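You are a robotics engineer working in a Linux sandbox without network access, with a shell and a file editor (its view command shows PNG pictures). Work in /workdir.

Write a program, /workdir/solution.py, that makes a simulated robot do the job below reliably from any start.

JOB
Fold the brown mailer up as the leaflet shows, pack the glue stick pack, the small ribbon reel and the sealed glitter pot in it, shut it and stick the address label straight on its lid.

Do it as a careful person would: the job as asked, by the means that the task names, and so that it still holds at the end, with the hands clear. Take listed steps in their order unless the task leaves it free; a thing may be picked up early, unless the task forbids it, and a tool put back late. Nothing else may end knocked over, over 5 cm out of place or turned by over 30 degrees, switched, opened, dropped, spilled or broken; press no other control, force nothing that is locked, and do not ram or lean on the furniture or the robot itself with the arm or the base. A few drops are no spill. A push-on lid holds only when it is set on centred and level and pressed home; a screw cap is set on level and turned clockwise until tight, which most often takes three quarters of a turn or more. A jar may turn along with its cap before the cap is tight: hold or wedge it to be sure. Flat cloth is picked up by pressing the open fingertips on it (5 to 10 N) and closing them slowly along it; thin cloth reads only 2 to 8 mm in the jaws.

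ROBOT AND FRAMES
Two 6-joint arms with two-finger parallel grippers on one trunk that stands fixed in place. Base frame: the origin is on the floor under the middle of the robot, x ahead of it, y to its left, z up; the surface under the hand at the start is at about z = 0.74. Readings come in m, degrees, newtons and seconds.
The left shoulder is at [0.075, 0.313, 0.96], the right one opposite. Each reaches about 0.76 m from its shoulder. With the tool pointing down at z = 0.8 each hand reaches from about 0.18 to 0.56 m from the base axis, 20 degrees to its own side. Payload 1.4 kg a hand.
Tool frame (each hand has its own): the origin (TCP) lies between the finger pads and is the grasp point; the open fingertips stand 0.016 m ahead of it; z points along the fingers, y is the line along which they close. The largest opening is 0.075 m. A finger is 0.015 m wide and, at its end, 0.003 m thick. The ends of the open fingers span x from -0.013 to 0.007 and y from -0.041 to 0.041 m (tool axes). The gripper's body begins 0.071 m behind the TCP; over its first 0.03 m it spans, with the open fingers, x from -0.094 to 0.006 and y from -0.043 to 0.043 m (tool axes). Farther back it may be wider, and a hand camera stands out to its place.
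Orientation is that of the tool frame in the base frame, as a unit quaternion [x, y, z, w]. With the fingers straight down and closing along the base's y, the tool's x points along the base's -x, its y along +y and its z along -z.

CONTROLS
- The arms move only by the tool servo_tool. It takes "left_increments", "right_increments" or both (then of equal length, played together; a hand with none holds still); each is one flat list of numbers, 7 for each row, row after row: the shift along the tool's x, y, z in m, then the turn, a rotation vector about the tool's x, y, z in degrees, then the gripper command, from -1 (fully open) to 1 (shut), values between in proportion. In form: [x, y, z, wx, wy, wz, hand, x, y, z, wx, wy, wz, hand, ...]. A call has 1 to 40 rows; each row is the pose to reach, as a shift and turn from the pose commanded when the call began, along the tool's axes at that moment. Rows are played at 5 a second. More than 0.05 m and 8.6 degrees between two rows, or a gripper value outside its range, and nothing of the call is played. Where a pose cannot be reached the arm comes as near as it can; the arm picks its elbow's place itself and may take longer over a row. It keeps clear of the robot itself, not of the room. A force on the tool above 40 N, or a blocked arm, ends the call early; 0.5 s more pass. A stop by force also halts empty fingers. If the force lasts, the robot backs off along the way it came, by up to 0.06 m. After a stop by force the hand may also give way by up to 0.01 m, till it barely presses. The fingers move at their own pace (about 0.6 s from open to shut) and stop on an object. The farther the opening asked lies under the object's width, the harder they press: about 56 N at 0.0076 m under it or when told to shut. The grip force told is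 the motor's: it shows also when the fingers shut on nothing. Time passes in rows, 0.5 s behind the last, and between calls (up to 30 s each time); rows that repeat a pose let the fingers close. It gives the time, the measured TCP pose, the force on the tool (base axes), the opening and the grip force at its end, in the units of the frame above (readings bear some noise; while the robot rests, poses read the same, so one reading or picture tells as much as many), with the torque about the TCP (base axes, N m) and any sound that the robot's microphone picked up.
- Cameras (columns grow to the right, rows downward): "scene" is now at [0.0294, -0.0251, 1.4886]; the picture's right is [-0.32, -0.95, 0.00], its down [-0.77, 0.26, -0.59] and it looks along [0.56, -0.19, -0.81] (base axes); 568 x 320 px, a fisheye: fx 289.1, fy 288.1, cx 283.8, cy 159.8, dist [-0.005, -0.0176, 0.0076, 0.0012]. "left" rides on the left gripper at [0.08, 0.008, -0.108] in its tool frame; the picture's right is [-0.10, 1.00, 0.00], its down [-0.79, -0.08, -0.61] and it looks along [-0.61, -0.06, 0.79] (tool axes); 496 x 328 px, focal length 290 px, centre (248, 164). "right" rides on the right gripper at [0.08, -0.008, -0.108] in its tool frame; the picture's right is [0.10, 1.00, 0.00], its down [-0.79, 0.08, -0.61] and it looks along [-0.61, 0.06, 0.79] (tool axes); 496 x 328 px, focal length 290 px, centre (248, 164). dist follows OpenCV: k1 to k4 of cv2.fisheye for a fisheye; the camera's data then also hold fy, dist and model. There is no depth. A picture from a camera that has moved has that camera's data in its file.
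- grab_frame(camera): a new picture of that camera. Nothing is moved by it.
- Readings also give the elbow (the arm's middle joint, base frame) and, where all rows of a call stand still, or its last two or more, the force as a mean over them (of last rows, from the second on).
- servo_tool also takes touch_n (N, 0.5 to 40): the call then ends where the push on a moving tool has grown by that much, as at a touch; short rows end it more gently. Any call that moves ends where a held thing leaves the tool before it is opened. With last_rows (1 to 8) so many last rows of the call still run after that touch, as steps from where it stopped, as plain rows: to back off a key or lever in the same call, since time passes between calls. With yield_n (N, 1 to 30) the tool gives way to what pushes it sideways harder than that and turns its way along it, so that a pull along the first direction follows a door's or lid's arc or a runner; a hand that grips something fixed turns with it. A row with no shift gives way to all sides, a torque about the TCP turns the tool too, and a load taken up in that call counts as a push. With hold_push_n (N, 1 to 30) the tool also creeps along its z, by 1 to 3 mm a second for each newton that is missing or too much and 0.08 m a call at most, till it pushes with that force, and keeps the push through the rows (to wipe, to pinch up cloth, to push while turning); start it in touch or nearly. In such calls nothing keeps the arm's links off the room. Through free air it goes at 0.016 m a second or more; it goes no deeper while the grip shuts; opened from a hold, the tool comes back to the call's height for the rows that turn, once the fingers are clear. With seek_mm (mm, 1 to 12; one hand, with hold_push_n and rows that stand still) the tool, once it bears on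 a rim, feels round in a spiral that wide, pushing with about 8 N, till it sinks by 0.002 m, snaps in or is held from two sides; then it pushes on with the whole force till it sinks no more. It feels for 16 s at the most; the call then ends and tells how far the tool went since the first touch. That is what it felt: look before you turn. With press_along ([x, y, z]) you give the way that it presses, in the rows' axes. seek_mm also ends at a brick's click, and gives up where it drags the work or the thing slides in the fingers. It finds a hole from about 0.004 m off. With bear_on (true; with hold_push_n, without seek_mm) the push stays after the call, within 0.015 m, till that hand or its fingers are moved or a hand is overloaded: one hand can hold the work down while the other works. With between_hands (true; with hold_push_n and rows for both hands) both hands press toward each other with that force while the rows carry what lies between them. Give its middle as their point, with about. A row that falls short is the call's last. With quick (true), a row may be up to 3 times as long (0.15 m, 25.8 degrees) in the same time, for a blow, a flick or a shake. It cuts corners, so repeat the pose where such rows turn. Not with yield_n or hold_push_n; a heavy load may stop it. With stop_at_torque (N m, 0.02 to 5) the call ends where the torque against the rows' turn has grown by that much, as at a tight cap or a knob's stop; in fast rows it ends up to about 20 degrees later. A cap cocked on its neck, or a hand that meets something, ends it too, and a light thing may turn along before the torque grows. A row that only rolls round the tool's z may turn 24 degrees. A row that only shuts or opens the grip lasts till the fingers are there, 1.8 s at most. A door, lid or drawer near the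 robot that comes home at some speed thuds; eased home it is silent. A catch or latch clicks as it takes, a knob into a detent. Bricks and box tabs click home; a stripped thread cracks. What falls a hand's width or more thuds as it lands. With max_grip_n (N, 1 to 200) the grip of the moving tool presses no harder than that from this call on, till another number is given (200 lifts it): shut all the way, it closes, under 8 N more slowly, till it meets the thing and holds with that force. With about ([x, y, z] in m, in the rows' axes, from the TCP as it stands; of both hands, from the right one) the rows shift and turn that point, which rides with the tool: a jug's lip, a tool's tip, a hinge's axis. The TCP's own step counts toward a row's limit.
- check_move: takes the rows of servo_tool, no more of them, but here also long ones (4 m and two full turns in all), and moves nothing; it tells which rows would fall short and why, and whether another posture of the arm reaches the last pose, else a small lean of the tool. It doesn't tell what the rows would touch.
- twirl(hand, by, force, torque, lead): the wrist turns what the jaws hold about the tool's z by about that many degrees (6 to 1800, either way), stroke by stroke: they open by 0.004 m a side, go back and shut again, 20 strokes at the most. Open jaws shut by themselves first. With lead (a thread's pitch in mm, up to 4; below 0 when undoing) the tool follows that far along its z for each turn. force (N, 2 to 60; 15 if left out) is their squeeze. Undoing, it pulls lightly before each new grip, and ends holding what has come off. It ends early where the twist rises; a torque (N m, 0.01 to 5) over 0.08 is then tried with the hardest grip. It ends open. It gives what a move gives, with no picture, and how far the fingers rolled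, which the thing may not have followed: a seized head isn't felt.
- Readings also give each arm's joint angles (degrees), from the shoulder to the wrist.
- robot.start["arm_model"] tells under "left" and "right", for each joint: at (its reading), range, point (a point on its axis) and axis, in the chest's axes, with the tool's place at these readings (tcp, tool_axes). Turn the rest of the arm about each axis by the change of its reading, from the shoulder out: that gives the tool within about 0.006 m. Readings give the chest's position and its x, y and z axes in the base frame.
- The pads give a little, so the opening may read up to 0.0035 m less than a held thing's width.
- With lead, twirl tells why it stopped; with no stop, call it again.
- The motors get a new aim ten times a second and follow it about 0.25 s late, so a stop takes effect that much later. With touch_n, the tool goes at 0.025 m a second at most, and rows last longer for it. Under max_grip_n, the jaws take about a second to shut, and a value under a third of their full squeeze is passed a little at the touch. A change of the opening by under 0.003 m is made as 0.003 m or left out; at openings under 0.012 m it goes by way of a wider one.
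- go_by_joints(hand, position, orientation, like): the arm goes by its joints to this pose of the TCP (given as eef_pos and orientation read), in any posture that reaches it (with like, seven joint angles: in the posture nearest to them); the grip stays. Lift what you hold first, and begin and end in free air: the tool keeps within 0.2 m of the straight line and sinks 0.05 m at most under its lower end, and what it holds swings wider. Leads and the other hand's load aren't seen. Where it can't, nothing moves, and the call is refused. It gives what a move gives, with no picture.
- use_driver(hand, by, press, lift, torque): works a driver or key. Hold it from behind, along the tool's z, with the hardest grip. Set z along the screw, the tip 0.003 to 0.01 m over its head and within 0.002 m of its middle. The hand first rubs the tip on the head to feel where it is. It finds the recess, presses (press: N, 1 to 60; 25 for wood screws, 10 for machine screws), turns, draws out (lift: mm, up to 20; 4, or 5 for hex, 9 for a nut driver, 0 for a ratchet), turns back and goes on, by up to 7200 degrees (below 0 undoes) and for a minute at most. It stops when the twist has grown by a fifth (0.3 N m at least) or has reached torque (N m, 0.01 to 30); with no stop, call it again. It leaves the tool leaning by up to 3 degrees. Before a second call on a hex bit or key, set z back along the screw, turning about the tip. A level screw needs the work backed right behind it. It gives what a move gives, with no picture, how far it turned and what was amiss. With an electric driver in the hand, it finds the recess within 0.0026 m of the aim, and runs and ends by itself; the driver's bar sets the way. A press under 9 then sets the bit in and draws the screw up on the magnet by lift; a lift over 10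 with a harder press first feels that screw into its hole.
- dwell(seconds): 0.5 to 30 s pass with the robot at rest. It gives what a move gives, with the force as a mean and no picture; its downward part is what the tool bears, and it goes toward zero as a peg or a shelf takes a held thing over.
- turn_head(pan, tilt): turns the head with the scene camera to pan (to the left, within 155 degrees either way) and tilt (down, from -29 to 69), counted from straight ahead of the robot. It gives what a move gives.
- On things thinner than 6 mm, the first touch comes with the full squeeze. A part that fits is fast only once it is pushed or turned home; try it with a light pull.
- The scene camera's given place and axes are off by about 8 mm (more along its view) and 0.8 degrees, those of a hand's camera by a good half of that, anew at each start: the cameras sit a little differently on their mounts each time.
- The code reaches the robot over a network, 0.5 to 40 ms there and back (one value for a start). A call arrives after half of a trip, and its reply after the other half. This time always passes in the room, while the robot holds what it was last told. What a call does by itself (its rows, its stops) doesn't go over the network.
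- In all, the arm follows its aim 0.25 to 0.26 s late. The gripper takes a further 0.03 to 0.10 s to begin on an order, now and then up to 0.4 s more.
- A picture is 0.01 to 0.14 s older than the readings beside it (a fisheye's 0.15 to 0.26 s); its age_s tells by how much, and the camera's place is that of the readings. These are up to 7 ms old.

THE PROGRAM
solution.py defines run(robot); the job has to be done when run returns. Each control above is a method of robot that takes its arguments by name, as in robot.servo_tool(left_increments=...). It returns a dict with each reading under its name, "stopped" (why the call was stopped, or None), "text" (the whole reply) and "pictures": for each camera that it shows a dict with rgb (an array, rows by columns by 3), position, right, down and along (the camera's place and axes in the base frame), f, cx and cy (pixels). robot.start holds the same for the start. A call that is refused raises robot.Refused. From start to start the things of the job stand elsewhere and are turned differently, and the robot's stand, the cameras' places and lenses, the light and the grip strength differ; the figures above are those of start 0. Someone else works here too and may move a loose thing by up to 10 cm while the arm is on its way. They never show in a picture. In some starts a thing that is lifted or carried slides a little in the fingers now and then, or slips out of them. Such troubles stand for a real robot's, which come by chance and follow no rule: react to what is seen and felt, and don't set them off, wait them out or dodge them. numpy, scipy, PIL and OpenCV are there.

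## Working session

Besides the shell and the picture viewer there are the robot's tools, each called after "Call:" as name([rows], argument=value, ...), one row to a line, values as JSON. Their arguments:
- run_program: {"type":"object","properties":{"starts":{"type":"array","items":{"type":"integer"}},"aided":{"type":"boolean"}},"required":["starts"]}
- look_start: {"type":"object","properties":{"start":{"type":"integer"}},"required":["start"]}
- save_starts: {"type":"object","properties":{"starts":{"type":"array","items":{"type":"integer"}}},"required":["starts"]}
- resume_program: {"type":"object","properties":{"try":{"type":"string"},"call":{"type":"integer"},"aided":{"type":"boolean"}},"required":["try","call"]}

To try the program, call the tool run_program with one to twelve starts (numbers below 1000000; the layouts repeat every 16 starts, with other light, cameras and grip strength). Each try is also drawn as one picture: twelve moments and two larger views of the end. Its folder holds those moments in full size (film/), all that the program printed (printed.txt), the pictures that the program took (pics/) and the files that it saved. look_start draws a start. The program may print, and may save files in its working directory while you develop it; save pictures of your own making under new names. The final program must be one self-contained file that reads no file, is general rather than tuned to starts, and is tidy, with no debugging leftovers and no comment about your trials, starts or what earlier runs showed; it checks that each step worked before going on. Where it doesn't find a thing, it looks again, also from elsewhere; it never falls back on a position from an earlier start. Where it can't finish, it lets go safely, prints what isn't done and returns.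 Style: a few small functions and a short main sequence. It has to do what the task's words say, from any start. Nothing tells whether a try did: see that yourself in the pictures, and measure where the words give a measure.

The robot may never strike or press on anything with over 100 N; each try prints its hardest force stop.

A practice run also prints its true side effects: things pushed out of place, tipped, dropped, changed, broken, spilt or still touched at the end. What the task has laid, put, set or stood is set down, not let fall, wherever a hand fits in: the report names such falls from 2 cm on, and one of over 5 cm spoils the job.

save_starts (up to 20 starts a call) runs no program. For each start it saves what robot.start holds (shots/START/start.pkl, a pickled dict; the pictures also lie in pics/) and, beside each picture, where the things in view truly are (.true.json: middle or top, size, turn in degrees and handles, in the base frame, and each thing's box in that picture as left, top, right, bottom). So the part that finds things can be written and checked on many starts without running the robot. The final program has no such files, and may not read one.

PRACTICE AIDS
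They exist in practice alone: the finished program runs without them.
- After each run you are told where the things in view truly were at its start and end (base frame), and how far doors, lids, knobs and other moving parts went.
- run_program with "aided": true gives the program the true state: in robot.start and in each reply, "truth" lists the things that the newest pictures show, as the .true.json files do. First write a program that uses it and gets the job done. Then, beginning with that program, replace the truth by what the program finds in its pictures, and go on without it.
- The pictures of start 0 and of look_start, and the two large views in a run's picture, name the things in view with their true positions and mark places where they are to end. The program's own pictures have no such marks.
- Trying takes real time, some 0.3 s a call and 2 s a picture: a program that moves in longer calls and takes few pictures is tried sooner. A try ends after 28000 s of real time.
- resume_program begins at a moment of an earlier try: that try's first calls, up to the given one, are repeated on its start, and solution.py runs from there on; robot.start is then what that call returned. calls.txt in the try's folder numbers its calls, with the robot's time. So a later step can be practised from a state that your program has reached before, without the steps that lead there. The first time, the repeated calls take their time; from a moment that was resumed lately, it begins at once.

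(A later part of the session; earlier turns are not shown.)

```bash
cd /workdir; ls; ls dev runs
```

```text
dev
mk.sh
pics
runs
shots
solution.py
start0
v
dev:
base0.py
box.py
cam.py
core.py
e1.py
e10.py
e11.py
e12.py
e13.py
e14.py
e15.py
e16.py
e2.py
e3.py
e4.py
e5.py
e6.py
e7.py
e8.py
e9.py
edges.py
exp.py
fit_arms.py
fit_arms2.py
fit_arms3.py
fit_trunk.py
hand.py
mont.py
p1.py
plan.py
plot.py
prim.py
rect.py
trunkpts.pkl

runs:
002_start1
003_start9
004_start14
005_start14
006_start14
007_start14
008_start14
009_start14
010_start14
011_start14
012_start14
013_start14
014_start9
015_start14
016_start14
017_start14
018_start6
019_start9
020_start9
```

```bash
cd /workdir; cat dev/core.py dev/hand.py dev/box.py
```

```text
import numpy as np, cv2
from scipy.spatial.transform import Rotation as Rot

SIDE = {'left': 1, 'right': -1}
DOWN = np.diag([-1., 1, -1])
X, Y, Z = np.eye(3)

def unit(v):
    v = np.asarray(v, float)
    return v / np.linalg.norm(v)

def turn(axis, degrees):
    return Rot.from_rotvec(unit(axis) * np.radians(degrees)).as_matrix()

def frame(z, x):
    z = unit(z)
    x = unit(np.asarray(x, float) - z * (z @ x))
    return np.column_stack([x, np.cross(z, x), z])

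LIMITS = np.array([[-148, 173], [-88, 118], [2, 175], [-88, 88], [2, 178], [-118, 118]], float)

def joints(hand, p, R):
    """Joint angles for a tool pose, and the least distance to a limit in degrees."""
    s = SIDE[hand]
    wrist = p - 0.1663 * R[:, 2] - 0.044 * R[:, 0] - [0.06, 0.3 * s, 0.96]
    swing = np.degrees(np.arctan2(wrist[1], wrist[0]))
    pitch, yaw, roll = Rot.from_matrix(turn(Z, -swing) @ R @ DOWN).as_euler('YXZ', degrees=True)
    r = np.hypot(wrist[0], wrist[1]) - 0.02 + 0.074 * np.sin(np.radians(pitch))
    h = wrist[2] + 0.074 * np.cos(np.radians(pitch))
    a, b, d = 0.264, 0.2522, np.hypot(r, h)
    if d >= a + b:
        return None, -1000 * (d - a - b) - 10
    bend = np.degrees(np.arccos(np.clip((d * d - a * a - b * b) / (2 * a * b), -1, 1)))
    upper = np.degrees(np.arctan2(r, h) - np.arccos(np.clip((d * d + a * a - b * b) / (2 * a * d), -1, 1)))
    elbow = bend + 13.76
    q = np.array([-s * swing, upper, elbow, 180 + pitch - upper - elbow, 90 + s * yaw, s * roll])
    return q, min(np.min(q - LIMITS[:, 0]), np.min(LIMITS[:, 1] - q), bend - 10)

def forward(hand, q):
    """Tool pose for joint angles, and the Jacobian of the TCP (per radian)."""
    s = SIDE[hand]
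    links = [([0.06, 0.3 * s, 0.96], -s * Z, 0), ([0.02, 0, 0], Y, 0), ([0, 0, 0.264], Y, 90),
             ([0.245, 0, 0.06], Y, 90), ([0, 0, -0.074], s * X, 90), ([0, 0, 0], s * Z, 0)]
    p, R, axes, points = np.zeros(3), np.eye(3), [], []
    for (offset, axis, zero), angle in zip(links, q):
        p = p + R @ offset
        axes.append(R @ axis)
        points.append(p)
        R = R @ turn(axis, angle - zero)
    p = p + R @ [-0.044, 0, -0.1663]
    return p, R @ DOWN, np.array([[*np.cross(a, p - o), *a] for a, o in zip(axes, points)]).T

STIFFNESS = np.array([80, 80, 80, 11, 11, 11.])

def loaded(hand, p, R, force):
    """The pose to command so that the soft arm, held at this pose, exerts this force with its fingertips."""
    q = joints(hand, p, R)[0]
    torque = forward(hand, q)[2].T @ np.r_[force, np.cross(0.016 * R[:, 2], force)]
    return forward(hand, q + np.degrees(torque / STIFFNESS))[:2]

def hand_spheres(hand, opening):
    """Spheres (x, y, z, radius) in the tool frame that fill the gripper, its camera and its motor."""
    finger = [(0.003, 0.0015, 0.0145, 0.0015), (-0.008, 0.0015, 0.0145, 0.0015), (0.002, 0.003, 0.004, 0.003), (-0.017, 0.003, 0.004, 0.003),
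              (0, 0.005, -0.009, 0.005), (-0.014, 0.005, -0.009, 0.005), (-0.027, 0.005, -0.009, 0.005), (-0.003, 0.008, -0.025, 0.008), (-0.02, 0.008, -0.025, 0.008),
              (-0.037, 0.008, -0.025, 0.008), (-0.008, 0.013, -0.048, 0.013), (-0.033, 0.013, -0.048, 0.013), (-0.058, 0.013, -0.048, 0.013),
              (-0.008, 0.016, -0.064, 0.013), (-0.04, 0.016, -0.064, 0.013), (-0.072, 0.016, -0.064, 0.013)]
    rest = [(x, y, -0.086, 0.016) for x in (-0.008, -0.032, -0.056, -0.08) for y in (-0.029, 0, 0.029)]
    rest += [(-0.044, 0, z, 0.033) for z in (-0.115, -0.14, -0.166)] + [(x, 0, -0.135, 0.01) for x in (0, 0.02, 0.04, 0.06)]
    rest += [(0.088, 0.008 * SIDE[hand], -0.125, 0.024)]
    return np.array([(x, s * (y + opening / 2), z, r) for s in (-1, 1) for x, y, z, r in finger] + rest)

def arm_spheres(hand, p, R, opening):
    """The same in the base frame, with the wrist and the forearm."""
    S = hand_spheres(hand, opening)
    S[:, :3] = p + S[:, :3] @ R.T
    q = joints(hand, p, R)[0]
    if q is None:
        return S
    out = turn(Z, -SIDE[hand] * q[0])
    upper = turn(Y, q[1]); fore = turn(Y, q[1] + q[2] - 90)
    elbow = [0.06, 0.3 * SIDE[hand], 0.96] + out @ (0.02 * X + upper @ (0.264 * Z))
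    wrist = elbow + out @ fore @ [0.245, 0, 0.06]
    j5 = p + R @ [-0.044, 0, -0.1663]
    links = [(*(wrist + (j5 - wrist) * t), 0.036) for t in (0, 0.5)] + [(*(wrist - out @ fore @ X * d), 0.033) for d in (0.04, 0.08, 0.13, 0.18)]
    return np.vstack([S, links])

def gap(A, B):
    return np.min(np.linalg.norm(A[:, None, :3] - B[:, :3], axis=2) - A[:, 3:] - B[:, 3])

TABLE = 0.74

def mirrored(half):
    return half + [(-u, v) for u, v in half[::-1]]

def mailer_panels():
    """Each panel's parent, a point of its crease, the way it points and its outline, flat, in mm (u to the right, v to the lid)."""
    panels = {
        'base': (None, (0, 0), (0, 0), mirrored([(88.5, -51.5), (88.5, 51.5)])),
        'front': ('base', (0, -51.5), (0, -1), mirrored([(85, -51.5), (85, -104.5), (11, -104.5), (8, -97), (0, -93.5)])),
        'back': ('base', (0, 51.5), (0, 1), mirrored([(85, 51.5), (85, 104.5)])),
        'lid': ('back', (0, 104.5), (0, 1), mirrored([(77, 104.5), (77, 204)])),
        'flap': ('lid', (0, 204), (0, 1), mirrored([(74, 204), (74, 235), (69, 247), (57, 252)]))}
    right = {
        'front ear': ('front', (85, -78), [(85, -54.5), (129, -54.5), (129, -87), (106, -101.5), (85, -101.5)]),
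        'back ear': ('back', (85, 78), [(85, 54.5), (129, 54.5), (129, 87), (106, 101.5), (85, 101.5)]),
        'outer': ('base', (88.5, 0), [(88.5, -51.5), (141.5, -51.5), (141.5, 51.5), (88.5, 51.5)]),
        'top': ('outer', (141.5, 0), [(141.5, -48.5), (148, -48.5), (148, 48.5), (141.5, 48.5)]),
        'inner': ('top', (148, 0), [(148, -48.5), (197, -48.5), (197, 48.5), (148, 48.5)]),
        'wing': ('lid', (77, 155), [(77, 107), (90, 110), (106, 122), (118, 137), (124, 148), (124, 181), (77, 199)])}
    for hand, s in SIDE.items():
        for name, (parent, (u, v), outline) in right.items():
            panels[f'{hand} {name}'] = (f'{hand} {parent}' if parent in right else parent, (-s * u, v), (-s, 0), [(-s * a, b) for a, b in outline])
    return {name: (parent, np.r_[at, 1.5] / 1000, np.r_[way, 0.], np.array([(u, v, 1.5) for u, v in outline]) / 1000)
            for name, (parent, at, way, outline) in panels.items()}

PANELS = mailer_panels()

def fold(origin, axes, angles):
    """For each panel the turn and the shift that take its flat coordinates to the base frame."""
    placed = {'base': (axes, origin)}
    for name, (parent, at, way, _) in PANELS.items():
        if parent:
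            R, p = placed[parent]
            bent = R @ turn(np.cross(way, Z), angles.get(name, 0))
            placed[name] = (bent, p + R @ at - bent @ at)
    return placed
```

```bash
cd /workdir; cat dev/exp.py dev/prim.py dev/plan.py; cat dev/e16.py
```

```text
import os, pickle, json
np.set_printoptions(precision=4, suppress=True, linewidth=200)
_log=open('log.txt','w',buffering=1)
_print=print
def print(*a): _print(*a,file=_log)
def tip(q,R): return np.asarray(q)-0.016*R[:,2]
def sind(a): return np.sin(np.radians(a))
def cosd(a): return np.cos(np.radians(a))
def short(n): return n.replace('brown mailer ','').replace('right','R').replace('left','L').replace(' wall','').replace(' ','')
def fmt(v): return '('+' '.join(f'{x:.0f}' for x in v)+')'
class Bot:
    def __init__(s, robot):
        s.r=robot; s.last=robot.start; s.T={}; s.note(robot.start); s.shots=[]; s.hist=[]
        s.cmd={h:s.pose(h) for h in SIDE}
        s.g={h:float(np.clip(1-2*s.last[h+'_grip_width']/0.075,-1,1)) for h in SIDE}
        for h in SIDE:
            if s.g[h]<-0.95: s.g[h]=-1
            if s.g[h]>0.95: s.g[h]=1
    def note(s,r):
        s.seen=[t['name'] for t in r.get('truth',[])]
        for t in r.get('truth',[]): s.T[t['name']]=t
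    def pose(s,h):
        return np.array(s.last[h+'_eef_pos']), Rot.from_quat(s.last[h+'_orientation']).as_matrix()
    def force(s,h): return np.array(s.last[h+'_contact_force'])
    def angles(s):
        m=s.T.get('brown mailer',{})
        return f"{fmt(1000*np.array(m.get('centre',[])))} {m.get('yaw')} t{m.get('tilt')} "+' '.join(f"{short(n)}={s.T[n]['now']:.0f}" for n in sorted(s.seen) if 'now' in s.T[n] and abs(s.T[n]['now'])>0.6)
    def box(s):
        t=s.T['brown mailer']; return np.array([*t['centre'][:2],0.74]), turn(Z,t['yaw'])
    def shot(s,c='scene',tag=''):
        r=s.r.grab_frame(camera=c); s.note(r)
        s.shots.append(dict(cam=c,tag=tag,pic=r['pictures'][c],truth=dict(s.T),read={k:v for k,v in s.last.items() if k not in('pictures','truth','text')}))
        pickle.dump(s.shots,open('shots.pkl','wb'))
        return r['pictures'][c]
    def play(s,paths,step=0.04,deg=8,hold=0,tag='',quiet=False,**kw):
        """paths: hand -> list of (p,R[,g]) waypoints, all equally long"""
        rows={h:[] for h in paths}; cur={h:(*s.cmd[h],s.g[h]) for h in paths}
        for k in range(len(next(iter(paths.values())))):
            n=1; seg={}
            for h,pa in paths.items():
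                w=pa[k]; p=cur[h][0] if w[0] is None else np.array(w[0],float); R=cur[h][1] if w[1] is None else w[1]; g=w[2] if len(w)>2 and w[2] is not None else cur[h][2]
                rv=Rot.from_matrix(cur[h][1].T@R).as_rotvec()
                n=max(n,int(np.ceil(np.linalg.norm(p-cur[h][0])/step-1e-6)),int(np.ceil(np.degrees(np.linalg.norm(rv))/deg-1e-6))); seg[h]=(p,R,g,rv)
            for h,(p,R,g,rv) in seg.items():
                p0,R0,g0=cur[h]
                rows[h]+=[(p0+(p-p0)*i/n,R0@Rot.from_rotvec(rv*i/n).as_matrix(),g0+(g-g0)*i/n) for i in range(1,n+1)]
                cur[h]=(p,R,g)
        for h in rows:
            rows[h]+=[rows[h][-1]]*hold
            m=min(joints(h,p,R)[1] for p,R,g in rows[h])
            if m<0: print('!! margin',h,round(m,1))
        N=len(next(iter(rows.values())))
        for i in range(0,N,40):
            a={}
            for h in rows:
                p0,R0=s.cmd[h]
                a[h+'_increments']=[float(v) for p,R,g in rows[h][i:i+40] for v in (*(R0.T@(p-p0)),*Rot.from_matrix(R0.T@R).as_rotvec(degrees=True),g)]
            s.last=s.r.servo_tool(**a,**kw); s.note(s.last)
            for h in rows:
                e=rows[h][i:i+40][-1]; s.cmd[h]=e[:2]; s.g[h]=e[2]
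            s.hist.append(dict(cmd=dict(s.cmd),kw=kw,tag=tag,read={k:v for k,v in s.last.items() if k not in('pictures','truth','text')})); pickle.dump(s.hist,open('hist.pkl','wb'))
            extra=[l for l in s.last['text'].split('\n') if not l.startswith(('left_','right_','time_s','chest','head','left joints','right joints'))]
            if extra: print('   >>',' | '.join(extra)[:400])
            short_=s.last['stopped'] or 'out of reach' in s.last['text']
            if short_ or 'hold_push_n' in kw:
                for h in rows: s.cmd[h]=s.pose(h)
                if short_: break
        if not quiet: s.show(tag,paths)
        return s.last
    def show(s,tag,hands=SIDE):
        o=f"[{tag}]"; oo,B=s.box() if 'brown mailer' in s.T else (np.zeros(3),np.eye(3))
        for h in hands:
            q,Q=s.pose(h); p,R=s.cmd[h]
            o+=f" {h[0]}: {fmt(B.T@(q+0.016*Q[:,2]-oo)*1000)} e{fmt(B.T@(q-p)*1000)} F{fmt(B.T@s.force(h))}"
        print(o,'|',s.angles())
    def move(s,h,p,R=None,g=None,**kw): return s.play({h:[(p,R,g)]},**kw)
    def check(s,h,poses):
        p0,R0=s.cmd[h]
        r=s.r.check_move(**{h+'_increments':[float(v) for p,R in poses for v in (*(R0.T@(p-p0)),*Rot.from_matrix(R0.T@R).as_rotvec(degrees=True),s.g[h])]})
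        return r
    def wait(s,t=0.5,tag='dwell'):
        s.last=s.r.dwell(seconds=t); s.note(s.last); s.show(tag,[])
def tool(B,lu,lv,az):
    return B@frame(-np.array([np.tan(np.radians(lu)),np.tan(np.radians(lv)),1]),[cosd(az),sind(az),0])
def G(opening): return 1-opening/0.0375
def press(b,h,q,R,N=20,via=0.08):
    b.play({h:[(tip(q+via*Z,R),R,1),(tip(q+0.012*Z,R),R)]},quiet=True)
    b.move(h,*loaded(h,tip(q+0.003*Z,R),R,-N*Z),tag='press',step=0.012)
def unpress(b,h,q,R,up=0.08):
    b.move(h,tip(q+0.005*Z,R),R,quiet=True,step=0.02); b.move(h,tip(q+up*Z,R),R,quiet=True)
def edge_lift(b,h,hinge,inward,L,R,N,T,angles,opening=0.03):
    f=-R[:,1] if R[:,1]@inward>0 else R[:,1]
    at=lambda q: tip(q,R)-opening/2*f
    E=lambda d,w: hinge-(L+d)*inward+w*Z
    b.play({h:[(at(E(0.012,0.06)),R,G(opening)),(at(E(0.012,0.01)),R)]},quiet=True)
    b.move(h,at(E(0.012,-0.006)),quiet=True,step=0.005)
    z=(b.pose(h)[0]+0.016*R[:,2]+opening/2*f)[2]-TABLE; print('z',z)
    b.move(h,at(E(0.012,z)),quiet=True)
    b.move(h,at(E(-0.005,z-0.001)),tag='slide',step=0.003)
    b.move(h,*loaded(h,at(E(0,z)),R,N*inward-1*Z),tag='push',step=0.01)
    e=lambda a: cosd(a)*inward-sind(a)*Z
    for a in angles:
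        b.move(h,*loaded(h,at(hinge+z*Z-L*e(a)),R,N*e(a)+T*min(1,a/20)*e(a-90)),tag=f'a{a}',step=0.012)
    for d in (8,16,24):
        b.move(h,*loaded(h,at(hinge+z*Z-L*e(a-d)),R,N*(1-d/40)*e(a-d)+T*(1-d/20)*e(a-d-90)),tag=f'ease{a-d}',step=0.012)
    b.move(h,at(hinge+z*Z-(L+0.002)*e(a-d)),R,tag='ease',step=0.012)
    b.move(h,at(hinge+z*Z-(L+0.02)*e(a-d)),R,tag='off')
for f in ('core','hand','box','cam','plot'): exec(open(f'/workdir/dev/{f}.py').read())
import itertools
np.set_printoptions(precision=3,suppress=True,linewidth=200)
def sind(a): return np.sin(np.radians(a))
def cosd(a): return np.cos(np.radians(a))
def tip(q,R): return np.asarray(q)-0.016*R[:,2]
def _grid(poly):
    lo,hi=poly.min(0),poly.max(0); G=np.array([(u,v) for u in np.arange(lo[0],hi[0],0.006) for v in np.arange(lo[1],hi[1],0.006)])
    c=poly[:,:2].astype(np.float32); G=G[[cv2.pointPolygonTest(c,(float(u),float(v)),False)>=0 for u,v in G]]
    E=np.vstack([np.linspace(a,b,int(np.linalg.norm(a-b)/0.004)+2) for a,b in zip(poly,np.roll(poly,1,0))])
    return np.vstack([np.c_[G,np.full(len(G),0.0015)],E])
GRID={n:_grid(v[3]) for n,v in PANELS.items()}
def gaps(h,p,R,opening,placed=None,other=None,skip=()):
    S=arm_spheres(h,p,R,opening); g={'joint':joints(h,p,R)[1]}
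    g['stand']=1000*np.min(np.hypot(np.maximum(S[:,0]-0.15,0),np.maximum(S[:,2]-0.85,0))-S[:,3])-15
    body=np.r_[6:16,22:len(S)]
    g['table']=1000*np.min(S[body,2]-S[body,3]-TABLE)
    if other is not None:
        g['hands']=1000*gap(S,other)-10
        if len(S)>52 and len(other)>52: g['wrists']=1000*min(gap(S[52:],other),gap(S,other[52:]),gap(S[46:47],other[46:47])-0.03)-60
    for n,(Q,t) in (placed or {}).items():
        if n in skip: continue
        P=GRID[n]@Q.T+t; g[n]=1000*(np.min(np.linalg.norm(S[:,None,:3]-P,axis=2)-S[:,3:])-0.0015)
    return g
def worst(gs,k=4):
    m={}
    for g in gs:
        for n,v in g.items(): m[n]=min(m.get(n,1e9),v)
    return sorted(((round(float(v)),n) for n,v in m.items()))[:k]
def tool(B,lu,lv,az):
    """tool leaning toward +u by lu and +v by lv degrees; camera toward az (deg from u, ccw)"""
    return B@frame(-np.array([np.tan(np.radians(lu)),np.tan(np.radians(lv)),1]),[cosd(az),sind(az),0])
def draw(placed,spheres,views=((-60,25),(0,0),(-90,0),(-90,89)),c=(0.38,0,0.84),sc=900):
    out=[]
    for az,el in views:
        f=-np.array([cosd(el)*sind(az),cosd(el)*cosd(az),sind(el)]); r=unit(np.cross(f,Z)); d=np.cross(f,r); im=np.full((400,420,3),255,np.uint8)
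        px=lambda P:(np.c_[(P-c)@r,(P-c)@d]*sc+[210,200]).astype(np.int32)
        for n,(Q,t) in placed.items(): cv2.polylines(im,[px(PANELS[n][3]@Q.T+t)],True,(20,90,160),1,cv2.LINE_AA)
        for S,col in zip(spheres,((200,0,0),(0,150,0),(0,0,200),(120,120,120))):
            for q,s in zip(px(S[:,:3]),S[:,3]): cv2.circle(im,tuple(int(v) for v in q),max(1,int(s*sc)),col,1,cv2.LINE_AA)
        out.append(im)
    return out
def run(robot):
    b=Bot(robot)
    robot.turn_head(pan=0,tilt=62); b.shot()
    o,B=b.box(); U,V=B[:,0],B[:,1]
    P=lambda u,v,w: o+B@[u,v,w]
    RB=tool(B,40,0,0); q=P(-0.035,0.088,0)
    RA=tool(B,0,-6,0)
    b.play({'right':[(tip(q+0.12*Z,RB),RB,1)],'left':[(tip(P(-0.035,-0.12,0.12),RA),RA,0)]},quiet=True)
    press(b,'right',q,RB,17)
    edge_lift(b,'left',P(-0.035,0.0515,0),V,0.156,RA,8,2,(10,20,30,40,50,60))
    b.wait(5)
    k=b.T['brown mailer back wall']['now']
    hinge=P(0,0.0515,0.0015)+0.103*(-cosd(k)*V+sind(k)*Z)
    def jaws(hinge,a,r=0.008,B=B):
        R=tool(B,0,0,0); R=turn(B[:,0],90-a)@R
        return tip(hinge-0.04*B[:,0]-r*R[:,2],R),R
    p,R=jaws(hinge,k+22)
    b.play({'left':[(p-0.07*R[:,2],R,-1),(p,R)]},tag='around'); b.shot('left')
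    b.move('left',None,None,1,hold=2,tag='grip'); print(b.last['left_grip_width'])
    unpress(b,'right',q,RB); b.move('right',tip(P(0.17,0.1,0.15),RB),RB,quiet=True)
    hinge=P(0,-0.0515,0.0015)
    b.move('left',*jaws(hinge,k+22),tag='flat',step=0.015)
    B2=turn(Z,-100); hinge=np.array([0.30,0.03,0.7415])
    b.move('left',*jaws(hinge+0.002*Z,k+22,B=B2),tag='moved',step=0.02)
    for a,back in ((70,48),(90,66),(105,80),(120,92)):
        b.move('left',*jaws(hinge-0.002*Z,a,B=B2),tag=f'f{a}')
        b.move('left',*jaws(hinge,back,B=B2),tag=f'b{back}')
        b.move('left',None,None,G(0.03),hold=2,tag='open')
        if a==120: b.wait(10)
        b.move('left',None,None,1,hold=2,quiet=True)
    b.shot()
    b.move('left',None,None,G(0.025),hold=2,tag='open')
    p,R=b.cmd['left']; b.move('left',p-0.07*R[:,2],R,tag='out'); b.shot('left'); b.shot('right')
```

View /workdir/start0/pics/000_scene.png

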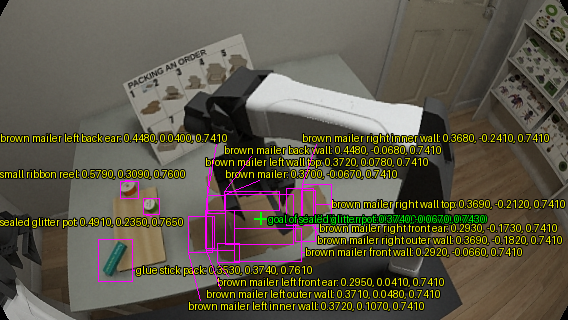

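```bash
cd /workdir; cat runs/020_start9/log.txt; ls runs/020_start9 v pics; cat mk.sh dev/mont.py dev/cam.py dev/plot.py
```

```text
[press] r: (-16 80 -6) e(-71 31 76) F(6 -2 20) | (428 20 742) -122.0 t0 
z -0.0021802772749071053
[slide] l: (-34 -91 -1) e(1 -6 1) F(1 -1 -0) | (428 20 742) -122.0 t0 
[push] l: (-34 -87 -0) e(7 -62 -25) F(-0 -6 0) | (428 20 742) -122.0 t0 
[a10] l: (-34 -87 25) e(5 -59 -28) F(-0 -7 -1) | (432 19 749) -122.0 t8 back=8 front=3 Louter=1
[a20] l: (-34 -82 50) e(4 -58 -28) F(1 -7 0) | (433 19 756) -122.0 t16 back=16 front=6 Louter=2
[a30] l: (-34 -75 74) e(5 -52 -21) F(1 -8 -0) | (436 17 764) -122.0 t26 back=26 front=6 Louter=2 Router=2
[a40] l: (-34 -63 100) e(5 -42 -9) F(0 -10 2) | (441 14 773) -122.0 t38 back=38 front=6 Louter=2 Router=2
[a50] l: (-35 -52 118) e(4 -35 -3) F(0 -9 4) | (446 11 779) -122.0 t47 back=47 front=6 Louter=2 Router=2
[a60] l: (-35 -40 131) e(3 -31 4) F(1 -10 6) | (451 8 784) -122.0 t55 back=55 front=6 Louter=2 Router=2
[ease52] l: (-35 -53 117) e(2 -29 -3) F(-2 -1 5) | (446 11 779) -122.0 t47 back=46 front=5 Louter=2 Router=2
[ease44] l: (-34 -64 103) e(2 -22 -5) F(-0 -2 3) | (443 13 775) -122.0 t40 back=40 front=4 Louter=2 Router=2
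[ease36] l: (-34 -57 89) e(1 -3 -2) F(-0 2 -1) | (435 18 759) -122.0 t20 back=20 front=1 Louter=2 Router=2
[ease] l: (-33 -69 90) e(0 -0 -2) F(1 -2 -1) | (435 18 759) -122.0 t20 back=20 front=1 Louter=2 Router=2
[off] l: (-32 -81 101) e(1 2 -2) F(-0 3 -1) | (435 18 759) -122.0 t20 back=20 front=1 Louter=2 Router=2
[dwell] | (435 18 759) -122.0 t20 back=20 front=1 Louter=3 Router=2
[around] l: (-39 -58 40) e(-1 -0 -2) F(1 -2 1) | (435 18 759) -122.0 t20 back=20 front=1 Louter=3
[grip] l: (-38 -57 42) e(0 2 -1) F(-1 -4 3) | (436 17 762) -122.0 t23 back=23 front=15 Louter=3
0.002
[flat] l: (-39 -61 27) e(-2 17 19) F(-1 -0 3) | (448 11 755) -122.0 t15 back=22 front=19 Louter=2 Router=1
!! margin left -5.5
   >> left hand out of reach, approached as far as the arm can: row 6 (row 6: joint 6 at its end (1 is at the shoulder); short by 0.015 m and 3.0 degrees)
[moved] l: (-39 -62 27) e(0 0 0) F(-0 1 1) | (382 9 760) -102.0 t14 back=22 front=21 Louter=5
!! margin left -3.1
   >> left hand out of reach, approached as far as the arm can: row 2 (row 2: joint 6 at its end (1 is at the shoulder); short by 0.004 m and 3.0 degrees)
[f70] l: (-40 -61 21) e(0 0 0) F(1 -1 2) | (377 11 754) -102.0 t9 back=22 front=36 Lbackear=2 Louter=4
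!! margin left -5.8
   >> left hand out of reach, approached as far as the arm can: row 1 (row 1: joint 6 at its end (1 is at the shoulder); short by 0.026 m and 3.0 degrees)
[b48] l: (-40 -62 19) e(0 0 0) F(0 1 2) | (376 12 754) -102.0 t8 back=22 front=36 Lbackear=2 Louter=4
[open] l: (-44 -75 9) e(-5 -11 -10) F(0 0 1) | (378 13 745) -102.0 t4 back=20 front=13 Lbackear=1 Louter=1
!! margin left -0.5
[f90] l: (-45 -62 25) e(4 30 18) F(-5 -4 19) | (393 9 741) -97.0 t0 back=20 front=80 Lbackear=1 Louter=1
!! margin left -3.9
   >> left hand out of reach, approached as far as the arm can: row 2 (row 2: joint 6 at its end (1 is at the shoulder); short by 0.004 m and 7.0 degrees)
[b66] l: (-45 -64 23) e(0 0 0) F(-2 -2 16) | (393 9 741) -97.0 t0 back=20 front=71 Lbackear=1 Louter=1
[open] l: (-47 -88 1) e(-9 -26 -22) F(-1 2 4) | (389 15 749) -98.0 t8 back=19 front=24 Lbackear=1 Louter=1
[f105] l: (-48 -62 32) e(5 34 25) F(-6 3 29) | (400 4 742) -97.0 t0 back=17 front=91 Lbackear=1 Louter=1
!! margin left -0.9
   >> left hand out of reach, approached as far as the arm can: row 4 (row 4: joint 6 at its end (1 is at the shoulder); short by 0.003 m and 3.0 degrees)
[b80] l: (-49 -72 27) e(0 0 0) F(-4 -1 23) | (400 3 742) -97.0 t0 back=17 front=72 Lbackear=1 Louter=1
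[open] l: (-49 -90 -2) e(-7 -35 -29) F(-0 2 7) | (382 13 763) -97.0 t25 front=28 Louter=1
[f120] l: (-48 -106 8) e(-2 -21 1) F(-3 11 22) | (388 12 765) -97.0 t26 front=26 Lfrontear=1 Louter=1
[b92] l: (-49 -108 0) e(-3 -20 -10) F(-4 6 19) | (388 12 765) -97.0 t26 front=26 Lfrontear=1 Louter=1
[open] l: (-49 -122 2) e(-2 -32 -7) F(-4 2 22) | (389 12 765) -97.0 t26 front=26 Lfrontear=1 Louter=1
[dwell] | (389 12 765) -97.0 t26 front=26 Lfrontear=1 Louter=1
[open] l: (-49 -120 2) e(-2 -30 -8) F(-3 2 21) | (389 12 765) -97.0 t27 back=19 front=26 Lbackear=1 Lfrontear=1 Louter=1
[out] l: (-45 -111 42) e(-13 -61 -38) F(0 -0 -1) | (345 27 743) -105.0 t2 back=18 front=33 Lbackear=1 Lfrontear=1
pics:

runs/020_start9:
calls.txt
film
film.png
hist.pkl
log.txt
pics
printed.txt
shots.pkl
solution.py

v:
a.png
m0.png
m1.png
#!/bin/bash
cd /workdir; cat dev/core.py dev/hand.py dev/box.py dev/exp.py dev/prim.py "$@" > solution.py
import sys,cv2,numpy as np,glob
# usage: mont.py run cols scale [patterns...]
run=sorted(glob.glob(f'/workdir/runs/{sys.argv[1]}*'))[-1]; cols=int(sys.argv[2]); sc=float(sys.argv[3])
fs=[]
for p in sys.argv[4:] or ['']: fs+=sorted(f for f in glob.glob(f'{run}/pics/*{p}*.png') if p or '/000_' not in f)
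ims=[]
for f in fs:
    im=cv2.imread(f)
    if 'scene' in f: im=im[:,110:458] 
    else: im=im[::-1,::-1]
    im=np.clip(255*(im/255.)**0.7,0,255).astype(np.uint8)
    im=cv2.resize(im,None,fx=sc,fy=sc,interpolation=cv2.INTER_CUBIC)
    cv2.putText(im,f.split('/')[-1][:-4],(3,14),0,0.5,(0,255,255),1); ims.append(im)
H=max(i.shape[0] for i in ims)
rows=[np.hstack([np.pad(i,((0,H-i.shape[0]),(0,2),(0,0))) for i in ims[k:k+cols]]) for k in range(0,len(ims),cols)]
W=max(r.shape[1] for r in rows)
cv2.imwrite('/workdir/v/a.png',np.vstack([np.pad(r,((0,2),(0,W-r.shape[1]),(0,0))) for r in rows])); print(len(ims),[f.split('/')[-1][:-4] for f in fs])

def project(pic, P):
    """Pixels of base-frame points."""
    d = (np.asarray(P, float) - pic['position']) @ np.array([pic['right'], pic['down'], pic['along']]).T
    if pic.get('model') != 'fisheye':
        return d[..., :2] / np.maximum(d[..., 2:], 1e-3) * pic['f'] + [pic['cx'], pic['cy']]
    r = np.hypot(d[..., 0], d[..., 1]) + 1e-9
    a = np.arctan2(r, d[..., 2])
    a = a * (1 + sum(k * a ** (2 * i + 2) for i, k in enumerate(pic['dist'])))
    return d[..., :2] * (a / r)[..., None] * [pic['f'], pic['fy']] + [pic['cx'], pic['cy']]
import numpy as np, cv2
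def panel(series,title='',W=420,H=330,lines=False,xr=None,yr=None):
    """series: list of (x,y[,c])"""
    im=np.full((H,W,3),255,np.uint8)
    ax=np.concatenate([np.asarray(s[0],float) for s in series]); ay=np.concatenate([np.asarray(s[1],float) for s in series])
    x0,x1=xr or (ax.min(),ax.max()); y0,y1=yr or (ay.min(),ay.max()); x1+=1e-9; y1+=1e-9
    fx=lambda x:(45+(np.asarray(x,float)-x0)/(x1-x0)*(W-55)).astype(int); fy=lambda y:(H-20-(np.asarray(y,float)-y0)/(y1-y0)*(H-40)).astype(int)
    def ticks(a,b):
        s=10**np.floor(np.log10((b-a)/3)); s*=5 if (b-a)/s>18 else 2 if (b-a)/s>8 else 1
        return np.arange(np.ceil(a/s)*s,b,s)
    for t in ticks(x0,x1): cv2.line(im,(int(fx(t)),20),(int(fx(t)),H-20),(220,220,220)); cv2.putText(im,f'{t:.3g}',(int(fx(t))-12,H-5),0,0.38,(0,0,0))
    for t in ticks(y0,y1): cv2.line(im,(45,int(fy(t))),(W-10,int(fy(t))),(220,220,220)); cv2.putText(im,f'{t:.3g}',(2,int(fy(t))+4),0,0.38,(0,0,0))
    cols=[(200,0,0),(0,0,220),(0,150,0),(0,140,255),(160,0,160),(120,120,0),(0,0,0)]
    for k,s in enumerate(series):
        X_,Y_=fx(s[0]),fy(s[1])
        if len(s)>2:
            c=np.asarray(s[2],float); c=cv2.applyColorMap((255*(c-c.min())/(np.ptp(c)+1e-9)).astype(np.uint8)[:,None],cv2.COLORMAP_JET)[:,0]
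        else: c=np.tile(cols[k%7],(len(X_),1))
        for a,b,cc in zip(X_,Y_,c): cv2.circle(im,(int(a),int(b)),2,tuple(int(v) for v in cc),-1)
        if lines: cv2.polylines(im,[np.c_[X_,Y_].astype(np.int32)],False,cols[k%7])
    cv2.putText(im,title,(50,14),0,0.45,(0,0,0)); return im
def save(panels,cols=4,f='/workdir/v/a.png'):
    panels=list(panels)
    while len(panels)%cols: panels.append(np.full_like(panels[0],255))
    cv2.imwrite(f,np.vstack([np.hstack(panels[i:i+cols]) for i in range(0,len(panels),cols)]))
```

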